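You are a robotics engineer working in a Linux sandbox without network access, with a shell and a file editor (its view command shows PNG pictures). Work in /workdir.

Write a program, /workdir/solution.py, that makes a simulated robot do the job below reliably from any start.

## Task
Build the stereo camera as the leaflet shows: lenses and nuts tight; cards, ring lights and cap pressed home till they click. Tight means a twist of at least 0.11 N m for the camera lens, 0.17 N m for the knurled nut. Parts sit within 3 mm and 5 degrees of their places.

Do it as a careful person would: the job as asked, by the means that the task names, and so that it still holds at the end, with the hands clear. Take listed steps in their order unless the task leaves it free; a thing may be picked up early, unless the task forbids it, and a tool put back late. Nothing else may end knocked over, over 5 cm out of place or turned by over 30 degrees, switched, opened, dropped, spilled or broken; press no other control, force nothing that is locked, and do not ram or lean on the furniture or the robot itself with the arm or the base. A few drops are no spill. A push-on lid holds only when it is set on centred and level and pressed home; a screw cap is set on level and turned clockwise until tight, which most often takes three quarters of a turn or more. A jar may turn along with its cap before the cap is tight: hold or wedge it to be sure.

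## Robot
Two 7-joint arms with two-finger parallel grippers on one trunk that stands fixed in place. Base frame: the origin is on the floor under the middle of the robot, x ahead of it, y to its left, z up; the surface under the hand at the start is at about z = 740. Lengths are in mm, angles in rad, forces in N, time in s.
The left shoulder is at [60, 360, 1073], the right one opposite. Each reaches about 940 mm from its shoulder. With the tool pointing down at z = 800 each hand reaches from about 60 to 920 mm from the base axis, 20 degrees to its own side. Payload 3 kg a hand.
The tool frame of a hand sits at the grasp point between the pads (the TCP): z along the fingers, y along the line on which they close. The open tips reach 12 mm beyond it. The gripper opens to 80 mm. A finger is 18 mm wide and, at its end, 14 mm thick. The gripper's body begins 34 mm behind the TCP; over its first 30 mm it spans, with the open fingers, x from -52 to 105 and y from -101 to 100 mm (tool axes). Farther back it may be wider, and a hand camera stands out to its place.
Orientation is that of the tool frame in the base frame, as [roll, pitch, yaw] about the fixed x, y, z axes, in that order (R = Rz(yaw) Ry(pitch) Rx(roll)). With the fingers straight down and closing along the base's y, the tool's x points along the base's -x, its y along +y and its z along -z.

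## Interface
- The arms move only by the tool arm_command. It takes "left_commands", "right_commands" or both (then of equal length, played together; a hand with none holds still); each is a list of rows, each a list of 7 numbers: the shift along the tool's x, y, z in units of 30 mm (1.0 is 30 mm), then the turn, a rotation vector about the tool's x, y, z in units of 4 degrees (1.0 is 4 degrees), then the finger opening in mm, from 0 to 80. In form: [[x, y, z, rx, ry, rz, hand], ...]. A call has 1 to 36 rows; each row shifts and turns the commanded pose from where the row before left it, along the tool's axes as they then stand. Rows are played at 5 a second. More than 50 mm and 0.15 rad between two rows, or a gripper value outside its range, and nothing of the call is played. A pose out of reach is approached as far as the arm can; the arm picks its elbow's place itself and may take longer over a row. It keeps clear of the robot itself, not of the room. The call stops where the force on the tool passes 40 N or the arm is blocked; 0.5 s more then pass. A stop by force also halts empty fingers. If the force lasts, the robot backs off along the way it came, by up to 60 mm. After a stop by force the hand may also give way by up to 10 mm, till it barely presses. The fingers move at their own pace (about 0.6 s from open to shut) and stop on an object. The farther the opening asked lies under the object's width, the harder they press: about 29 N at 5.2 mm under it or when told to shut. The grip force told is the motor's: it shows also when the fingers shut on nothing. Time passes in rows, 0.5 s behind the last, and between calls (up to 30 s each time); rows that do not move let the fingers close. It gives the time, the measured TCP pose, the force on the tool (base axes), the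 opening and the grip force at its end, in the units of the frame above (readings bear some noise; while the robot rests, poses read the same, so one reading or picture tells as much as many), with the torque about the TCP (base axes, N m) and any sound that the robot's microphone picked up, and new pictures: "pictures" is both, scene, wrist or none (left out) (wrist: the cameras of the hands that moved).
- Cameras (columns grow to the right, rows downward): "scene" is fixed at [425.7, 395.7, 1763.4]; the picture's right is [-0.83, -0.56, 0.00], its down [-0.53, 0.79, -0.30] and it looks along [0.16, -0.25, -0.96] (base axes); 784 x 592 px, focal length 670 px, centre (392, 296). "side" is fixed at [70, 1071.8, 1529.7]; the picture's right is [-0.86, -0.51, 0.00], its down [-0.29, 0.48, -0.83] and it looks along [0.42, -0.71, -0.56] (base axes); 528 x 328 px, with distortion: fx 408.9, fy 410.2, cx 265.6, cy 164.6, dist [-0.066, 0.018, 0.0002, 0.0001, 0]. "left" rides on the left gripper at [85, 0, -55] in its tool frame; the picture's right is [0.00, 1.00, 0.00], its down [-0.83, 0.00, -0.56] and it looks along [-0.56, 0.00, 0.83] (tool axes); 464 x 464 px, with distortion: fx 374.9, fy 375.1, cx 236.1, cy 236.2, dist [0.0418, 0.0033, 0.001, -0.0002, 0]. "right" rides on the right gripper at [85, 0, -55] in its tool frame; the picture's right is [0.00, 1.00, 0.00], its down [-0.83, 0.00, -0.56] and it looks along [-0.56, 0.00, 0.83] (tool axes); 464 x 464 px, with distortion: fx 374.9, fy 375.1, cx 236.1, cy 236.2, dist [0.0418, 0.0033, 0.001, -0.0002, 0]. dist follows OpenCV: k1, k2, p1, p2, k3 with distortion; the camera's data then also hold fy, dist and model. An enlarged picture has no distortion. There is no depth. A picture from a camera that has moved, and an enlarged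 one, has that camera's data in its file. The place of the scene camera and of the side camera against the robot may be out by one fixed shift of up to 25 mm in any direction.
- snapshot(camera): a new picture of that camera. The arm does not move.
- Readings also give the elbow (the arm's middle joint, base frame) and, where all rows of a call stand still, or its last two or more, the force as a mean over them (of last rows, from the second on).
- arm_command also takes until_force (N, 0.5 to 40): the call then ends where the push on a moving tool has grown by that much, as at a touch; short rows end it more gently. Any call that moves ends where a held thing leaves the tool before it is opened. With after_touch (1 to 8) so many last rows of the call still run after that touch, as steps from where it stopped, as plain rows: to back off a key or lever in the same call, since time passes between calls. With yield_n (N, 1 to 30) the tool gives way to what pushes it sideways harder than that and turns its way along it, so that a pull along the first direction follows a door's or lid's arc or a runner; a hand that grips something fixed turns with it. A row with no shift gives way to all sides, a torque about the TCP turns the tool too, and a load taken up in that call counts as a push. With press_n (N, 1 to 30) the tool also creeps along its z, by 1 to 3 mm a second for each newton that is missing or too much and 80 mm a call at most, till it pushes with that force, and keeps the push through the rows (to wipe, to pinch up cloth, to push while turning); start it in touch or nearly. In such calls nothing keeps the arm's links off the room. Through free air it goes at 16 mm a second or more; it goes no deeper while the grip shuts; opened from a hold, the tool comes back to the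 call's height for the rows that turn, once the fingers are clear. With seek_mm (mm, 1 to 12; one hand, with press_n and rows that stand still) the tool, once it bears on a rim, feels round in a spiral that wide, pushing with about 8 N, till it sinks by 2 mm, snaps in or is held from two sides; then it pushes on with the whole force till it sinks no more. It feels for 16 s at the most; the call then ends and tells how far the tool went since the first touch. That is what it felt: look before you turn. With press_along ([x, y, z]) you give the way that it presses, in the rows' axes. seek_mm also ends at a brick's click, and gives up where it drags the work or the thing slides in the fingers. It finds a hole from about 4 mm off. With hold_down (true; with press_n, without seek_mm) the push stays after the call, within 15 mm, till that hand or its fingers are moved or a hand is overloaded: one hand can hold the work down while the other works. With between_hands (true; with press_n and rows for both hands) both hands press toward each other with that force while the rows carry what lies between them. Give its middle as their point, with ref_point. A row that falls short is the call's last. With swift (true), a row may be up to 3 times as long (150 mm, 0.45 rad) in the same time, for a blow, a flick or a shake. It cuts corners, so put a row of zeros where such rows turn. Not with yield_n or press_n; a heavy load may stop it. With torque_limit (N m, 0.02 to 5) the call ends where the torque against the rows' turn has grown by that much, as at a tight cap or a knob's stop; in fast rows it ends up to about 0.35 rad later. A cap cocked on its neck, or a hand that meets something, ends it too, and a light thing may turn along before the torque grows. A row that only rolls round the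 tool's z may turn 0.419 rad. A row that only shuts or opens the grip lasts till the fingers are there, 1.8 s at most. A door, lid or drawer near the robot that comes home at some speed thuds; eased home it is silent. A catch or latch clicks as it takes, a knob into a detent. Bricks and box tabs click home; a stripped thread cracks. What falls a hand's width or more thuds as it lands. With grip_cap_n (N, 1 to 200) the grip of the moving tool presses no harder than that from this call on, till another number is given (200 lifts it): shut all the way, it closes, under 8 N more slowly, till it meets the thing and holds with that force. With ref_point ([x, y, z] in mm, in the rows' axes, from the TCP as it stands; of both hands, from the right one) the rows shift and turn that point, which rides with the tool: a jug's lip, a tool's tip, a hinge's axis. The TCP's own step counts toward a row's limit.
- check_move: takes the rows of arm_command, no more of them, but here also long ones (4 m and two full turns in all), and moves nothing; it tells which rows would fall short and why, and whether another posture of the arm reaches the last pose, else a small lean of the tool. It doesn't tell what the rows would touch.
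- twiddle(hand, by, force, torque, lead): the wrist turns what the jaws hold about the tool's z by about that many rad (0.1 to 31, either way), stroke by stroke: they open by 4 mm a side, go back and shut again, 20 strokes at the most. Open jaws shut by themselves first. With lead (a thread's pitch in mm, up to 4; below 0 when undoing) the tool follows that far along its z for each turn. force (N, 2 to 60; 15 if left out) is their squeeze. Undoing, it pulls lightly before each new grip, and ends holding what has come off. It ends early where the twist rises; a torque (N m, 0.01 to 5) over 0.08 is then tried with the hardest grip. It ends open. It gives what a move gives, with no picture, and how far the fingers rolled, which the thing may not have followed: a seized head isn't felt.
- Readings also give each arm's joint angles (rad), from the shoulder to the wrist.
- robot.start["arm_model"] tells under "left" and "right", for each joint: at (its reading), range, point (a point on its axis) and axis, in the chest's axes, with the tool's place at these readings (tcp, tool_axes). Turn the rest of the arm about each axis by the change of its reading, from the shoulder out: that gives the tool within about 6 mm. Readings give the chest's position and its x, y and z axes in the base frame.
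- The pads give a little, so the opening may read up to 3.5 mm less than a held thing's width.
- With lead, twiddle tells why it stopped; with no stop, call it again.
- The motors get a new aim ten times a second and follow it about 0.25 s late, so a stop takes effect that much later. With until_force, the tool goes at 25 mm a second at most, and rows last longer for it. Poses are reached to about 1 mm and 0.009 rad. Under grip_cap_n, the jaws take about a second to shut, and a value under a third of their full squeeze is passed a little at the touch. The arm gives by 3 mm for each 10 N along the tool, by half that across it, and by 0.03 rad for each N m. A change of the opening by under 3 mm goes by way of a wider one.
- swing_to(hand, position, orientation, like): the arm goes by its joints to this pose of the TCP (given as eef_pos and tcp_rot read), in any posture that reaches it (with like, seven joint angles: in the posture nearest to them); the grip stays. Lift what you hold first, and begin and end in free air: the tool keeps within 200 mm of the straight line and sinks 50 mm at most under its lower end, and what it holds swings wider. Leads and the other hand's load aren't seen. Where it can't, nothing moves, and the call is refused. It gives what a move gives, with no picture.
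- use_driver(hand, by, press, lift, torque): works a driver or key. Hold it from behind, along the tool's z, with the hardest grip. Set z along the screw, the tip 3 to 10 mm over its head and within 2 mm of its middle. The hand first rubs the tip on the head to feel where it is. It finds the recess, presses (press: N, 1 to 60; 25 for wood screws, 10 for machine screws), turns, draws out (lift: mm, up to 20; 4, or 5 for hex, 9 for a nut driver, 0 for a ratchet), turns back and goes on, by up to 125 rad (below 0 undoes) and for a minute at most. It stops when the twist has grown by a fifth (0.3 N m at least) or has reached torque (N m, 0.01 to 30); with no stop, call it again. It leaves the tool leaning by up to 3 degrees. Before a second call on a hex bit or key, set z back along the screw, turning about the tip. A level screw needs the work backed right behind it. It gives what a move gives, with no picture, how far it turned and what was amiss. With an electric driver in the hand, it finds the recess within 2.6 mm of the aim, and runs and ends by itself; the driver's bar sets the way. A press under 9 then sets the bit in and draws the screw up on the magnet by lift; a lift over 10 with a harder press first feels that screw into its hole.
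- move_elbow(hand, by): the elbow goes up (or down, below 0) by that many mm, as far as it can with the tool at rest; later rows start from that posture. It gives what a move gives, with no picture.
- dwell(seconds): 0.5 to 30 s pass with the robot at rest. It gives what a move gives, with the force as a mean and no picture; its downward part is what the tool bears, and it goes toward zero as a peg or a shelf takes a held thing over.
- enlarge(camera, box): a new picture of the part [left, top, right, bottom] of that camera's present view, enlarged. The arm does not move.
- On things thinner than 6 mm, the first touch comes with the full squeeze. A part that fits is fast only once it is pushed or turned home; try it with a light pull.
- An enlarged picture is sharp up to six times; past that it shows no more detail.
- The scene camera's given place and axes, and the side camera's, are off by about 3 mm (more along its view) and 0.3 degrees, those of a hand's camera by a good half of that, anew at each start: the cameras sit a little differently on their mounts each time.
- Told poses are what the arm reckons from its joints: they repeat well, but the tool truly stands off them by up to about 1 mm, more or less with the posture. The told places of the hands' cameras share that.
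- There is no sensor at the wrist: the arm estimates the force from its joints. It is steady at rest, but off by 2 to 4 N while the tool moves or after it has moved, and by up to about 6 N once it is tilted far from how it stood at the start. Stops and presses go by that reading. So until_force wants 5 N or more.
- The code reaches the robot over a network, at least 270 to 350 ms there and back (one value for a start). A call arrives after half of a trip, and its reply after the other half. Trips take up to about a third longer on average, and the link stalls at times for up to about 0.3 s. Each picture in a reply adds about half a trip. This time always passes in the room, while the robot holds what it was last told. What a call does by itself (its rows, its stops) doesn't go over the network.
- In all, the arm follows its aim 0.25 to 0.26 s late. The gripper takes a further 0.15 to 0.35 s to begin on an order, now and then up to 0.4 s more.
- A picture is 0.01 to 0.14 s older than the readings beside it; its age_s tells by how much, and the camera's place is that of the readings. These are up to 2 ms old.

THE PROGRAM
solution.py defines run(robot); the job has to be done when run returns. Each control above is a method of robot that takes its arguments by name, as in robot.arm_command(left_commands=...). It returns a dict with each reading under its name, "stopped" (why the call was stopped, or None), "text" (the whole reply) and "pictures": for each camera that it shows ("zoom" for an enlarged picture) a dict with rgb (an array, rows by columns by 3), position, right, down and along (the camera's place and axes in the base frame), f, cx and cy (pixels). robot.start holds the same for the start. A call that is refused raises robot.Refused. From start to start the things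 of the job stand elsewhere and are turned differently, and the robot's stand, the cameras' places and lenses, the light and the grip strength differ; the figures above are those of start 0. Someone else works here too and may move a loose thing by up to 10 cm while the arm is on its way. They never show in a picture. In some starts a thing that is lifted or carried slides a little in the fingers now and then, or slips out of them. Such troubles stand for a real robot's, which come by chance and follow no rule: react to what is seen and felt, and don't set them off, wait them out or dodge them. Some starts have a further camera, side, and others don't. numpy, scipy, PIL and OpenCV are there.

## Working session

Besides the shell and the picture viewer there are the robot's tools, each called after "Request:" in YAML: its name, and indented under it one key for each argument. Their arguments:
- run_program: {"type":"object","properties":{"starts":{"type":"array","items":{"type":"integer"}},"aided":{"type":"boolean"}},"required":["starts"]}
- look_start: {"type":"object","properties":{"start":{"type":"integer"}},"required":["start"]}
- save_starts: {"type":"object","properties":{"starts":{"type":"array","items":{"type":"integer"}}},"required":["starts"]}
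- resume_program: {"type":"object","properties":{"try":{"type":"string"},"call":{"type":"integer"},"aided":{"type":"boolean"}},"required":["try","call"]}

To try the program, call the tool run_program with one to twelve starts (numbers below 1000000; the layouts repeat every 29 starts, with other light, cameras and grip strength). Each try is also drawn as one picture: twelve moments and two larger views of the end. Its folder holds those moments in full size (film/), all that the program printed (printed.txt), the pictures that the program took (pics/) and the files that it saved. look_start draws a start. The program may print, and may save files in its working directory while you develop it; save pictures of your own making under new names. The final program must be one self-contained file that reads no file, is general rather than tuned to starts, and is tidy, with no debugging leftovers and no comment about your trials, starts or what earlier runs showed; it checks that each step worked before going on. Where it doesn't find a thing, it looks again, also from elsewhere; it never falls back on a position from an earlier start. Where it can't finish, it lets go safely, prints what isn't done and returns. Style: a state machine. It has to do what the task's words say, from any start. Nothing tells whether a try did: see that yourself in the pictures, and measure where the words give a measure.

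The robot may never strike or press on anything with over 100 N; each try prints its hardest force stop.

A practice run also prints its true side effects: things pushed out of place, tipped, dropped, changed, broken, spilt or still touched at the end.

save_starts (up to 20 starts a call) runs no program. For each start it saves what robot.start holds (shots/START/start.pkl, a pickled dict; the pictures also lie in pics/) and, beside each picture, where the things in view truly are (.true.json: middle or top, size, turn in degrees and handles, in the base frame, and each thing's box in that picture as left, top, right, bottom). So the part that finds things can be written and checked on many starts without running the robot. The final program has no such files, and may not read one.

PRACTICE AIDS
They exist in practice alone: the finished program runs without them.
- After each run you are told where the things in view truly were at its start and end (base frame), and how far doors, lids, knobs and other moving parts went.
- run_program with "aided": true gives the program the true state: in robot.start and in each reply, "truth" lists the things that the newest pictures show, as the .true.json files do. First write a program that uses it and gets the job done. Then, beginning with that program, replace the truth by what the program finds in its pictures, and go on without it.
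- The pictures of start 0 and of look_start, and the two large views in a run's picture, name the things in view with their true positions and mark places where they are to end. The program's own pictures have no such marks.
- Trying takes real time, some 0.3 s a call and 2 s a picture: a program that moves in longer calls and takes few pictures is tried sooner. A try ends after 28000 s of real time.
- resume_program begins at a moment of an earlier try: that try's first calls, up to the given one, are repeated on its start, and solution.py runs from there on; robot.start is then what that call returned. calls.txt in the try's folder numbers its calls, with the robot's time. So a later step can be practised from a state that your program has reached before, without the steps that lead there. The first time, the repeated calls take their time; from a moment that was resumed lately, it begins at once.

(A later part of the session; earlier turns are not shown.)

Request:
run_program:
  starts: [300,301,302,303,304,305,306,307,308,309,310,311]

```text
start 300: the program ran to its end; ended at 1063 s after 380 calls; force stops 0; side effects: none; picture: runs/044_start300/film.png
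truly, at the start (base frame, mm): camera base middle [589.0, 37.0, 752.0], turned -89.0 degrees; camera cube middle [578.0, 299.0, 759.0], turned -24.0 degrees; camera cube middle [454.0, 84.0, 759.0], turned 129.0 degrees; pattern projector middle [746.0, 287.0, 771.0], turned 178.0 degrees; camera hood middle [691.0, 72.0, 782.0], turned -87.0 degrees; lens filter middle [775.0, -12.0, 747.0], turned 100.0 degrees; lens filter middle [508.0, -6.0, 747.0], turned 142.0 degrees; image card middle [675.0, 310.0, 769.0], turned -90.0 degrees; power card middle [675.0, 370.0, 769.0], turned -90.0 degrees; camera lens middle [679.0, -324.0, 755.0], turned 136.0 degrees; camera lens middle [606.0, -253.0, 755.0], turned -80.0 degrees; knurled nut middle [493.0, 374.0, 748.0], turned 179.0 degrees; ring light middle [730.0, -150.0, 749.0], turned 12.0 degrees; knurled nut middle [651.0, 456.0, 748.0], turned -41.0 degrees; ring light middle [440.0, -120.0, 749.0], turned 150.0 degrees; projector cap middle [426.0, -27.0, 747.0], turned -173.0 degrees
truly, at the end (base frame, mm): camera base middle [590.0, 39.0, 752.0], turned -90.0 degrees; camera cube middle [590.0, -36.0, 771.0], turned -90.0 degrees; camera cube middle [590.0, 114.0, 771.0], turned 90.0 degrees; pattern projector middle [590.0, 39.0, 783.0], turned 90.0 degrees; camera hood middle [590.0, 40.0, 794.0], turned -90.0 degrees; lens filter middle [589.0, 116.0, 837.0], turned 146.0 degrees; lens filter middle [590.0, -35.0, 837.0], turned -158.0 degrees; image card middle [590.0, 77.0, 776.0], turned -90.0 degrees; power card middle [590.0, 1.0, 776.0], turned -90.0 degrees; camera lens middle [590.0, 114.0, 801.0], turned -139.0 degrees; camera lens middle [590.0, -36.0, 801.0], turned 107.0 degrees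; knurled nut middle [591.0, -101.0, 765.0], turned -155.0 degrees; ring light middle [590.0, -35.0, 839.0], turned 28.0 degrees; knurled nut middle [589.0, 179.0, 765.0], turned -98.0 degrees; ring light middle [589.0, 115.0, 839.0], turned 165.0 degrees; projector cap middle [590.0, 40.0, 838.0], turned -172.0 degrees
Setback: the lens has left the fingers

start 301: the program ran to its end; ended at 1010 s after 350 calls; force stops 0; side effects: none; picture: runs/044_start301/film.png
truly, at the start (base frame, mm): camera base middle [734.0, 41.0, 752.0], turned -90.0 degrees; camera cube middle [674.0, 356.0, 759.0], turned 101.0 degrees; camera cube middle [657.0, 152.0, 759.0], turned 107.0 degrees; pattern projector middle [921.0, 411.0, 771.0], turned -160.0 degrees; camera hood middle [882.0, 66.0, 782.0], turned 95.0 degrees; lens filter middle [628.0, -240.0, 747.0], turned 90.0 degrees; lens filter middle [600.0, -300.0, 747.0], turned -27.0 degrees; image card middle [825.0, 310.0, 769.0], turned -90.0 degrees; power card middle [825.0, 370.0, 769.0], turned -90.0 degrees; camera lens middle [717.0, -215.0, 755.0], turned 127.0 degrees; camera lens middle [867.0, -304.0, 755.0], turned 98.0 degrees; knurled nut middle [593.0, 172.0, 748.0], turned 101.0 degrees; ring light middle [617.0, -4.0, 749.0], turned 78.0 degrees; knurled nut middle [597.0, 252.0, 748.0], turned 45.0 degrees; ring light middle [825.0, -221.0, 749.0], turned -9.0 degrees; projector cap middle [787.0, -343.0, 747.0], turned 24.0 degrees
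truly, at the end (base frame, mm): camera base middle [737.0, 40.0, 752.0], turned -92.0 degrees; camera cube middle [735.0, -35.0, 771.0], turned 88.0 degrees; camera cube middle [739.0, 115.0, 771.0], turned 88.0 degrees; pattern projector middle [737.0, 40.0, 783.0], turned 88.0 degrees; camera hood middle [738.0, 41.0, 794.0], turned 89.0 degrees; lens filter middle [739.0, 117.0, 837.0], turned 101.0 degrees; lens filter middle [735.0, -35.0, 837.0], turned 0.0 degrees; image card middle [738.0, 78.0, 776.0], turned -92.0 degrees; power card middle [736.0, 2.0, 776.0], turned -92.0 degrees; camera lens middle [739.0, 115.0, 801.0], turned -145.0 degrees; camera lens middle [735.0, -35.0, 801.0], turned -176.0 degrees; knurled nut middle [741.0, 180.0, 765.0], turned 78.0 degrees; ring light middle [740.0, 116.0, 839.0], turned 45.0 degrees; knurled nut middle [733.0, -99.0, 765.0], turned 61.0 degrees; ring light middle [736.0, -34.0, 839.0], turned 6.0 degrees; projector cap middle [738.0, 41.0, 838.0], turned 52.0 degrees

start 302: the program ran to its end; ended at 996 s after 323 calls; force stops 0; side effects: none; picture: runs/044_start302/film.png
truly, at the start (base frame, mm): camera base middle [603.0, 144.0, 752.0], turned -78.0 degrees; camera cube middle [730.0, 557.0, 759.0], turned -139.0 degrees; camera cube middle [620.0, 529.0, 759.0], turned 55.0 degrees; pattern projector middle [790.0, 507.0, 771.0], turned -126.0 degrees; camera hood middle [737.0, 93.0, 782.0], turned -98.0 degrees; lens filter middle [601.0, -304.0, 747.0], turned 175.0 degrees; lens filter middle [837.0, 59.0, 747.0], turned -157.0 degrees; image card middle [725.0, 410.0, 769.0], turned -90.0 degrees; power card middle [725.0, 470.0, 769.0], turned -90.0 degrees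; camera lens middle [699.0, -150.0, 755.0], turned -83.0 degrees; camera lens middle [748.0, -235.0, 755.0], turned -31.0 degrees; knurled nut middle [474.0, 140.0, 748.0], turned 129.0 degrees; ring light middle [792.0, -130.0, 749.0], turned -115.0 degrees; knurled nut middle [691.0, 351.0, 748.0], turned -178.0 degrees; ring light middle [511.0, -119.0, 749.0], turned 92.0 degrees; projector cap middle [484.0, 51.0, 747.0], turned 50.0 degrees
truly, at the end (base frame, mm): camera base middle [601.0, 144.0, 752.0], turned -79.0 degrees; camera cube middle [615.0, 70.0, 771.0], turned -169.0 degrees; camera cube middle [587.0, 218.0, 771.0], turned 11.0 degrees; pattern projector middle [601.0, 144.0, 783.0], turned 101.0 degrees; camera hood middle [602.0, 145.0, 794.0], turned -79.0 degrees; lens filter middle [588.0, 219.0, 837.0], turned -130.0 degrees; lens filter middle [616.0, 72.0, 837.0], turned -177.0 degrees; image card middle [594.0, 182.0, 776.0], turned -79.0 degrees; power card middle [608.0, 107.0, 776.0], turned -79.0 degrees; camera lens middle [587.0, 218.0, 801.0], turned -18.0 degrees; camera lens middle [615.0, 70.0, 801.0], turned 34.0 degrees; knurled nut middle [627.0, 7.0, 765.0], turned -171.0 degrees; ring light middle [615.0, 72.0, 839.0], turned -104.0 degrees; knurled nut middle [575.0, 282.0, 765.0], turned 177.0 degrees; ring light middle [588.0, 219.0, 839.0], turned 122.0 degrees; projector cap middle [602.0, 145.0, 838.0], turned 91.0 degrees

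start 303: the program ran to its end; ended at 1024 s after 348 calls; force stops 0; side effects: none; picture: runs/044_start303/film.png
truly, at the start (base frame, mm): camera base middle [588.0, 37.0, 752.0], turned -73.0 degrees; camera cube middle [533.0, 345.0, 759.0], turned -87.0 degrees; camera cube middle [819.0, 274.0, 759.0], turned -100.0 degrees; pattern projector middle [714.0, 124.0, 771.0], turned -157.0 degrees; camera hood middle [776.0, 54.0, 782.0], turned -90.0 degrees; lens filter middle [726.0, -139.0, 747.0], turned 22.0 degrees; lens filter middle [556.0, -443.0, 747.0], turned 48.0 degrees; image card middle [725.0, 310.0, 769.0], turned -90.0 degrees; power card middle [725.0, 370.0, 769.0], turned -90.0 degrees; camera lens middle [468.0, 58.0, 755.0], turned 142.0 degrees; camera lens middle [600.0, -178.0, 755.0], turned 15.0 degrees; knurled nut middle [643.0, 283.0, 748.0], turned -122.0 degrees; ring light middle [543.0, -297.0, 749.0], turned -143.0 degrees; knurled nut middle [574.0, 242.0, 748.0], turned 130.0 degrees; ring light middle [715.0, -352.0, 749.0], turned -94.0 degrees; projector cap middle [786.0, -146.0, 747.0], turned 147.0 degrees
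truly, at the end (base frame, mm): camera base middle [585.0, 40.0, 752.0], turned -72.0 degrees; camera cube middle [561.0, 111.0, 771.0], turned -72.0 degrees; camera cube middle [608.0, -31.0, 771.0], turned -162.0 degrees; pattern projector middle [585.0, 40.0, 783.0], turned 108.0 degrees; camera hood middle [585.0, 41.0, 794.0], turned -72.0 degrees; lens filter middle [561.0, 113.0, 837.0], turned 54.0 degrees; lens filter middle [607.0, -30.0, 837.0], turned 95.0 degrees; image card middle [573.0, 77.0, 776.0], turned 108.0 degrees; power card middle [596.0, 4.0, 776.0], turned 108.0 degrees; camera lens middle [608.0, -31.0, 801.0], turned -145.0 degrees; camera lens middle [561.0, 111.0, 801.0], turned 89.0 degrees; knurled nut middle [541.0, 174.0, 765.0], turned -167.0 degrees; ring light middle [608.0, -30.0, 839.0], turned -111.0 degrees; knurled nut middle [628.0, -93.0, 765.0], turned -82.0 degrees; ring light middle [562.0, 113.0, 839.0], turned -46.0 degrees; projector cap middle [585.0, 41.0, 838.0], turned -165.0 degrees
Setback: the hood is not where it was thought to be

start 304: the program ran to its end; ended at 1033 s after 353 calls; force stops 0; side effects: none; picture: runs/044_start304/film.png
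truly, at the start (base frame, mm): camera base middle [583.0, 170.0, 752.0], turned 93.0 degrees; camera cube middle [520.0, 418.0, 759.0], turned 84.0 degrees; camera cube middle [692.0, 305.0, 759.0], turned 39.0 degrees; pattern projector middle [798.0, 539.0, 771.0], turned 107.0 degrees; camera hood middle [776.0, 114.0, 782.0], turned -88.0 degrees; lens filter middle [843.0, -302.0, 747.0], turned -88.0 degrees; lens filter middle [762.0, -258.0, 747.0], turned 18.0 degrees; image card middle [775.0, 360.0, 769.0], turned -90.0 degrees; power card middle [775.0, 420.0, 769.0], turned -90.0 degrees; camera lens middle [650.0, -196.0, 755.0], turned 18.0 degrees; camera lens middle [673.0, -53.0, 755.0], turned -68.0 degrees; knurled nut middle [690.0, 365.0, 748.0], turned -13.0 degrees; ring light middle [891.0, 130.0, 749.0], turned 156.0 degrees; knurled nut middle [860.0, 219.0, 748.0], turned -76.0 degrees; ring light middle [748.0, -187.0, 749.0], turned -96.0 degrees; projector cap middle [620.0, -137.0, 747.0], turned -126.0 degrees
truly, at the end (base frame, mm): camera base middle [584.0, 169.0, 752.0], turned 92.0 degrees; camera cube middle [587.0, 94.0, 771.0], turned 2.0 degrees; camera cube middle [581.0, 244.0, 771.0], turned -88.0 degrees; pattern projector middle [584.0, 169.0, 783.0], turned 92.0 degrees; camera hood middle [584.0, 169.0, 794.0], turned -88.0 degrees; lens filter middle [581.0, 245.0, 837.0], turned -41.0 degrees; lens filter middle [587.0, 93.0, 837.0], turned 51.0 degrees; image card middle [585.0, 131.0, 776.0], turned -88.0 degrees; power card middle [582.0, 207.0, 776.0], turned -88.0 degrees; camera lens middle [587.0, 94.0, 801.0], turned 75.0 degrees; camera lens middle [581.0, 244.0, 801.0], turned 6.0 degrees; knurled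 nut middle [589.0, 29.0, 765.0], turned 15.0 degrees; ring light middle [581.0, 244.0, 839.0], turned -96.0 degrees; knurled nut middle [579.0, 309.0, 765.0], turned -109.0 degrees; ring light middle [587.0, 94.0, 839.0], turned -64.0 degrees; projector cap middle [584.0, 169.0, 838.0], turned -109.0 degrees

start 305: the program ran to its end; ended at 969 s after 325 calls; force stops 0; side effects: none; picture: runs/044_start305/film.png
truly, at the start (base frame, mm): camera base middle [685.0, 78.0, 752.0], turned 92.0 degrees; camera cube middle [845.0, 264.0, 759.0], turned -154.0 degrees; camera cube middle [606.0, 180.0, 759.0], turned 22.0 degrees; pattern projector middle [652.0, 351.0, 771.0], turned 61.0 degrees; camera hood middle [867.0, -53.0, 782.0], turned 91.0 degrees; lens filter middle [678.0, -312.0, 747.0], turned -87.0 degrees; lens filter middle [750.0, -247.0, 747.0], turned 61.0 degrees; image card middle [775.0, 260.0, 769.0], turned -90.0 degrees; power card middle [775.0, 320.0, 769.0], turned -90.0 degrees; camera lens middle [550.0, 30.0, 755.0], turned 160.0 degrees; camera lens middle [621.0, -269.0, 755.0], turned 93.0 degrees; knurled nut middle [722.0, 418.0, 748.0], turned 136.0 degrees; ring light middle [628.0, -452.0, 749.0], turned 102.0 degrees; knurled nut middle [528.0, 95.0, 748.0], turned 125.0 degrees; ring light middle [779.0, -105.0, 749.0], turned -10.0 degrees; projector cap middle [667.0, -168.0, 747.0], turned 155.0 degrees
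truly, at the end (base frame, mm): camera base middle [688.0, 80.0, 752.0], turned 89.0 degrees; camera cube middle [689.0, 155.0, 771.0], turned 89.0 degrees; camera cube middle [687.0, 5.0, 771.0], turned -1.0 degrees; pattern projector middle [688.0, 80.0, 783.0], turned 89.0 degrees; camera hood middle [687.0, 79.0, 794.0], turned 89.0 degrees; lens filter middle [686.0, 5.0, 837.0], turned -58.0 degrees; lens filter middle [688.0, 155.0, 837.0], turned 60.0 degrees; image card middle [687.0, 42.0, 776.0], turned -90.0 degrees; power card middle [688.0, 118.0, 776.0], turned -91.0 degrees; camera lens middle [689.0, 155.0, 801.0], turned -158.0 degrees; camera lens middle [687.0, 5.0, 801.0], turned 148.0 degrees; knurled nut middle [689.0, 220.0, 765.0], turned 58.0 degrees; ring light middle [686.0, 4.0, 839.0], turned 147.0 degrees; knurled nut middle [686.0, -60.0, 765.0], turned 165.0 degrees; ring light middle [688.0, 154.0, 839.0], turned -40.0 degrees; projector cap middle [687.0, 79.0, 838.0], turned 170.0 degrees

start 306: the program ran to its end; ended at 1259 s after 522 calls; force stops 0; side effects: none; picture: runs/044_start306/film.png
truly, at the start (base frame, mm): camera base middle [713.0, 119.0, 752.0], turned -83.0 degrees; camera cube middle [681.0, 381.0, 759.0], turned 28.0 degrees; camera cube middle [738.0, 480.0, 759.0], turned 33.0 degrees; pattern projector middle [624.0, 414.0, 771.0], turned 30.0 degrees; camera hood middle [915.0, 142.0, 782.0], turned 108.0 degrees; lens filter middle [586.0, 134.0, 747.0], turned 6.0 degrees; lens filter middle [648.0, -101.0, 747.0], turned -22.0 degrees; image card middle [825.0, 410.0, 769.0], turned -90.0 degrees; power card middle [825.0, 470.0, 769.0], turned -90.0 degrees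; camera lens middle [873.0, -59.0, 755.0], turned -52.0 degrees; camera lens middle [615.0, -203.0, 755.0], turned 47.0 degrees; knurled nut middle [617.0, 268.0, 748.0], turned 50.0 degrees; ring light middle [572.0, 8.0, 749.0], turned 150.0 degrees; knurled nut middle [662.0, 518.0, 748.0], turned -86.0 degrees; ring light middle [643.0, -336.0, 749.0], turned 76.0 degrees; projector cap middle [695.0, -200.0, 747.0], turned -49.0 degrees
truly, at the end (base frame, mm): camera base middle [712.0, 119.0, 752.0], turned -84.0 degrees; camera cube middle [704.0, 194.0, 771.0], turned 6.0 degrees; camera cube middle [720.0, 45.0, 771.0], turned 6.0 degrees; pattern projector middle [712.0, 120.0, 783.0], turned -84.0 degrees; camera hood middle [711.0, 120.0, 794.0], turned 96.0 degrees; lens filter middle [586.0, 134.0, 747.0], turned 6.0 degrees; lens filter middle [648.0, -101.0, 747.0], turned -22.0 degrees; image card middle [708.0, 157.0, 776.0], turned -84.0 degrees; power card middle [716.0, 81.0, 776.0], turned -84.0 degrees; camera lens middle [720.0, 45.0, 801.0], turned 14.0 degrees; camera lens middle [704.0, 194.0, 801.0], turned 123.0 degrees; knurled nut middle [941.0, -245.0, 753.0], turned -28.0 degrees; ring light middle [572.0, 8.0, 749.0], turned 150.0 degrees; knurled nut middle [697.0, 258.0, 765.0], turned -175.0 degrees; ring light middle [643.0, -336.0, 749.0], turned 76.0 degrees; projector cap middle [695.0, -200.0, 747.0], turned -49.0 degrees
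Setback: the nut has left the fingers
Setback: the nut is not where it was thought to be
Setback: there is no way to fetch a nut
Setback: there is no way to fetch a nut
Setback: there is no way to fetch a nut
Setback: there is no way to fetch a nut
Setback: there is no way to fetch a nut
Setback: there is no way to fetch a nut
Setback: there is no way to fetch a nut
Setback: there is no way to fetch a nut
Setback: there is no way to fetch a nut
Setback: there is no way to fetch a nut
Setback: there is no way to fetch a nut
Setback: there is no way to fetch a nut
Setback: there is no way to fetch a nut
Setback: there is no way to fetch a nut
Setback: there is no way to fetch a nut
Not done: nut
Not done: filter
Not done: filter
Not done: ring light
Not done: ring light
Not done: cap

start 307: the program ran to its end; ended at 1050 s after 376 calls; force stops 0; side effects: none; picture: runs/044_start307/film.png
truly, at the start (base frame, mm): camera base middle [606.0, 1.0, 752.0], turned -95.0 degrees; camera cube middle [559.0, 297.0, 759.0], turned 48.0 degrees; camera cube middle [582.0, 236.0, 759.0], turned -160.0 degrees; pattern projector middle [565.0, 360.0, 771.0], turned 126.0 degrees; camera hood middle [733.0, -84.0, 782.0], turned -82.0 degrees; lens filter middle [537.0, -355.0, 747.0], turned -18.0 degrees; lens filter middle [845.0, -134.0, 747.0], turned 87.0 degrees; image card middle [725.0, 260.0, 769.0], turned -90.0 degrees; power card middle [725.0, 320.0, 769.0], turned -90.0 degrees; camera lens middle [481.0, 15.0, 755.0], turned -170.0 degrees; camera lens middle [499.0, -426.0, 755.0], turned -156.0 degrees; knurled nut middle [611.0, 423.0, 748.0], turned 15.0 degrees; ring light middle [455.0, -102.0, 749.0], turned -143.0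 degrees; knurled nut middle [830.0, 145.0, 748.0], turned -66.0 degrees; ring light middle [807.0, -327.0, 749.0], turned 61.0 degrees; projector cap middle [607.0, -361.0, 747.0], turned -38.0 degrees
truly, at the end (base frame, mm): camera base middle [607.0, 1.0, 752.0], turned -96.0 degrees; camera cube middle [599.0, -74.0, 771.0], turned -6.0 degrees; camera cube middle [615.0, 76.0, 771.0], turned 174.0 degrees; pattern projector middle [607.0, 1.0, 783.0], turned 84.0 degrees; camera hood middle [606.0, 2.0, 794.0], turned -96.0 degrees; lens filter middle [614.0, 76.0, 837.0], turned 21.0 degrees; lens filter middle [599.0, -73.0, 837.0], turned 126.0 degrees; image card middle [611.0, 39.0, 776.0], turned -96.0 degrees; power card middle [603.0, -37.0, 776.0], turned -96.0 degrees; camera lens middle [615.0, 76.0, 801.0], turned -62.0 degrees; knurled nut middle [592.0, -138.0, 765.0], turned -2.0 degrees; ring light middle [599.0, -73.0, 839.0], turned -134.0 degrees; knurled nut middle [621.0, 140.0, 765.0], turned -116.0 degrees; ring light middle [614.0, 76.0, 839.0], turned 100.0 degrees; projector cap middle [606.0, 2.0, 838.0], turned -14.0 degrees
Setback: the fingers did not get hold of the cube

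start 308: the program ran to its end; ended at 1264 s after 500 calls; force stops 0; side effects: none; picture: runs/044_start308/film.png
truly, at the start (base frame, mm): camera base middle [613.0, -29.0, 752.0], turned -95.0 degrees; camera cube middle [607.0, 249.0, 759.0], turned -26.0 degrees; camera cube middle [835.0, 184.0, 759.0], turned 31.0 degrees; pattern projector middle [830.0, 328.0, 771.0], turned -153.0 degrees; camera hood middle [711.0, 42.0, 782.0], turned -91.0 degrees; lens filter middle [507.0, -236.0, 747.0], turned 113.0 degrees; lens filter middle [819.0, 56.0, 747.0], turned 57.0 degrees; image card middle [725.0, 310.0, 769.0], turned -90.0 degrees; power card middle [725.0, 370.0, 769.0], turned -90.0 degrees; camera lens middle [613.0, -267.0, 755.0], turned -102.0 degrees; camera lens middle [497.0, -83.0, 755.0], turned 99.0 degrees; knurled nut middle [614.0, 169.0, 748.0], turned 106.0 degrees; ring light middle [811.0, -117.0, 749.0], turned 79.0 degrees; knurled nut middle [621.0, 325.0, 748.0], turned 31.0 degrees; ring light middle [741.0, -291.0, 749.0], turned 123.0 degrees; projector cap middle [800.0, -29.0, 747.0], turned 0.0 degrees
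truly, at the end (base frame, mm): camera base middle [613.0, -25.0, 752.0], turned -96.0 degrees; camera cube middle [604.0, -100.0, 771.0], turned -96.0 degrees; camera cube middle [621.0, 49.0, 771.0], turned -6.0 degrees; pattern projector middle [613.0, -25.0, 783.0], turned 84.0 degrees; camera hood middle [613.0, -24.0, 794.0], turned -96.0 degrees; lens filter middle [621.0, 50.0, 837.0], turned 137.0 degrees; lens filter middle [604.0, -99.0, 837.0], turned 4.0 degrees; image card middle [617.0, 12.0, 776.0], turned -96.0 degrees; power card middle [609.0, -63.0, 776.0], turned -96.0 degrees; camera lens middle [621.0, 49.0, 801.0], turned -34.0 degrees; camera lens middle [604.0, -100.0, 801.0], turned 148.0 degrees; knurled nut middle [628.0, 114.0, 765.0], turned 100.0 degrees; ring light middle [604.0, -99.0, 839.0], turned 115.0 degrees; knurled nut middle [598.0, -165.0, 765.0], turned -18.0 degrees; ring light middle [621.0, 50.0, 839.0], turned 158.0 degrees; projector cap middle [613.0, -24.0, 838.0], turned 39.0 degrees
Setback: the lens has left the fingers
Setback: the lens has left the fingers
Setback: the fingers did not get hold of the hood
Setback: the nut has left the fingers
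Setback: the nut is not where it was thought to be
Setback: the nut is not where it was thought to be

start 309: the program ran to its end; ended at 1028 s after 350 calls; force stops 0; side effects: none; picture: runs/044_start309/film.png
truly, at the start (base frame, mm): camera base middle [624.0, 139.0, 752.0], turned 91.0 degrees; camera cube middle [514.0, 9.0, 759.0], turned -67.0 degrees; camera cube middle [533.0, 326.0, 759.0], turned 139.0 degrees; pattern projector middle [480.0, 384.0, 771.0], turned -136.0 degrees; camera hood middle [764.0, 178.0, 782.0], turned -103.0 degrees; lens filter middle [691.0, -69.0, 747.0], turned 177.0 degrees; lens filter middle [736.0, -238.0, 747.0], turned -5.0 degrees; image card middle [725.0, 360.0, 769.0], turned -90.0 degrees; power card middle [725.0, 420.0, 769.0], turned -90.0 degrees; camera lens middle [832.0, -117.0, 755.0], turned 83.0 degrees; camera lens middle [645.0, -182.0, 755.0], turned -21.0 degrees; knurled nut middle [581.0, 488.0, 748.0], turned -143.0 degrees; ring light middle [806.0, -29.0, 749.0], turned 71.0 degrees; knurled nut middle [483.0, 175.0, 748.0], turned 119.0 degrees; ring light middle [491.0, -153.0, 749.0], turned 12.0 degrees; projector cap middle [568.0, -117.0, 747.0], turned 33.0 degrees
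truly, at the end (base frame, mm): camera base middle [626.0, 140.0, 752.0], turned 90.0 degrees; camera cube middle [627.0, 215.0, 771.0], turned -90.0 degrees; camera cube middle [626.0, 65.0, 771.0], turned 90.0 degrees; pattern projector middle [626.0, 140.0, 783.0], turned 90.0 degrees; camera hood middle [627.0, 140.0, 794.0], turned -90.0 degrees; lens filter middle [627.0, 215.0, 837.0], turned -154.0 degrees; lens filter middle [627.0, 66.0, 837.0], turned 10.0 degrees; image card middle [626.0, 102.0, 776.0], turned -90.0 degrees; power card middle [626.0, 178.0, 776.0], turned -90.0 degrees; camera lens middle [627.0, 215.0, 801.0], turned -144.0 degrees; camera lens middle [626.0, 65.0, 801.0], turned 33.0 degrees; knurled nut middle [627.0, 280.0, 765.0], turned 177.0 degrees; ring light middle [627.0, 215.0, 839.0], turned 119.0 degrees; knurled nut middle [625.0, 0.0, 765.0], turned 139.0 degrees; ring light middle [627.0, 65.0, 839.0], turned 28.0 degrees; projector cap middle [627.0, 140.0, 838.0], turned 48.0 degrees

start 310: the program ran to its end; ended at 1368 s after 510 calls; force stops 0; side effects: none; picture: runs/044_start310/film.png
truly, at the start (base frame, mm): camera base middle [680.0, 0.0, 752.0], turned -90.0 degrees; camera cube middle [598.0, 195.0, 759.0], turned -180.0 degrees; camera cube middle [571.0, 422.0, 759.0], turned 97.0 degrees; pattern projector middle [777.0, 159.0, 771.0], turned -167.0 degrees; camera hood middle [869.0, 30.0, 782.0], turned 85.0 degrees; lens filter middle [595.0, -311.0, 747.0], turned 0.0 degrees; lens filter middle [771.0, -308.0, 747.0], turned 157.0 degrees; image card middle [775.0, 260.0, 769.0], turned -90.0 degrees; power card middle [775.0, 320.0, 769.0], turned -90.0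 degrees; camera lens middle [651.0, -302.0, 755.0], turned -151.0 degrees; camera lens middle [596.0, -46.0, 755.0], turned 134.0 degrees; knurled nut middle [536.0, 210.0, 748.0], turned -171.0 degrees; ring light middle [595.0, -220.0, 749.0], turned -132.0 degrees; knurled nut middle [546.0, 65.0, 748.0], turned -115.0 degrees; ring light middle [642.0, -429.0, 749.0], turned -162.0 degrees; projector cap middle [751.0, -12.0, 747.0], turned 93.0 degrees
truly, at the end (base frame, mm): camera base middle [676.0, -1.0, 752.0], turned -92.0 degrees; camera cube middle [678.0, 74.0, 771.0], turned 178.0 degrees; camera cube middle [673.0, -76.0, 771.0], turned -2.0 degrees; pattern projector middle [676.0, -1.0, 783.0], turned -91.0 degrees; camera hood middle [675.0, 0.0, 794.0], turned 88.0 degrees; lens filter middle [672.0, -75.0, 837.0], turned 28.0 degrees; lens filter middle [677.0, 74.0, 837.0], turned -176.0 degrees; image card middle [677.0, 37.0, 776.0], turned -92.0 degrees; power card middle [674.0, -39.0, 776.0], turned -92.0 degrees; camera lens middle [678.0, 74.0, 801.0], turned -82.0 degrees; camera lens middle [673.0, -76.0, 801.0], turned -166.0 degrees; knurled nut middle [671.0, -141.0, 765.0], turned -164.0 degrees; ring light middle [678.0, 75.0, 839.0], turned -119.0 degrees; knurled nut middle [680.0, 139.0, 765.0], turned -151.0 degrees; ring light middle [673.0, -75.0, 839.0], turned -133.0 degrees; projector cap middle [675.0, 0.0, 838.0], turned 46.0 degrees
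Setback: the projector has left the fingers
Setback: the nut does not go in
Setback: the nut does not go in
Setback: the nut does not go in
Setback: the nut does not go in
Setback: the nut does not go in
Setback: the nut does not go in
Setback: the nut does not go in
Setback: the nut does not go in

start 311: the program ran to its end; ended at 1000 s after 342 calls; force stops 0; side effects: none; picture: runs/044_start311/film.png
truly, at the start (base frame, mm): camera base middle [560.0, 179.0, 752.0], turned -91.0 degrees; camera cube middle [444.0, 510.0, 759.0], turned 4.0 degrees; camera cube middle [421.0, 413.0, 759.0], turned 83.0 degrees; pattern projector middle [583.0, 680.0, 771.0], turned 26.0 degrees; camera hood middle [704.0, 245.0, 782.0], turned -70.0 degrees; lens filter middle [508.0, -34.0, 747.0], turned 155.0 degrees; lens filter middle [696.0, -8.0, 747.0], turned -77.0 degrees; image card middle [675.0, 460.0, 769.0], turned -90.0 degrees; power card middle [675.0, 520.0, 769.0], turned -90.0 degrees; camera lens middle [455.0, -124.0, 755.0], turned 145.0 degrees; camera lens middle [438.0, 249.0, 755.0], turned -33.0 degrees; knurled nut middle [590.0, 384.0, 748.0], turned 22.0 degrees; ring light middle [545.0, -164.0, 749.0], turned -54.0 degrees; knurled nut middle [789.0, 460.0, 748.0], turned 178.0 degrees; ring light middle [462.0, 57.0, 749.0], turned -176.0 degrees; projector cap middle [699.0, -106.0, 747.0], turned -89.0 degrees
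truly, at the end (base frame, mm): camera base middle [559.0, 169.0, 752.0], turned -91.0 degrees; camera cube middle [561.0, 244.0, 771.0], turned -91.0 degrees; camera cube middle [558.0, 94.0, 771.0], turned -1.0 degrees; pattern projector middle [559.0, 169.0, 783.0], turned -91.0 degrees; camera hood middle [559.0, 169.0, 794.0], turned -91.0 degrees; lens filter middle [557.0, 94.0, 837.0], turned 166.0 degrees; lens filter middle [561.0, 244.0, 837.0], turned -65.0 degrees; image card middle [560.0, 207.0, 776.0], turned -91.0 degrees; power card middle [558.0, 131.0, 776.0], turned -91.0 degrees; camera lens middle [558.0, 94.0, 801.0], turned -156.0 degrees; camera lens middle [561.0, 244.0, 801.0], turned 6.0 degrees; knurled nut middle [556.0, 29.0, 765.0], turned 53.0 degrees; ring light middle [561.0, 244.0, 839.0], turned -25.0 degrees; knurled nut middle [562.0, 309.0, 765.0], turned 138.0 degrees; ring light middle [558.0, 94.0, 839.0], turned -163.0 degrees; projector cap middle [559.0, 169.0, 838.0], turned -76.0 degrees
```

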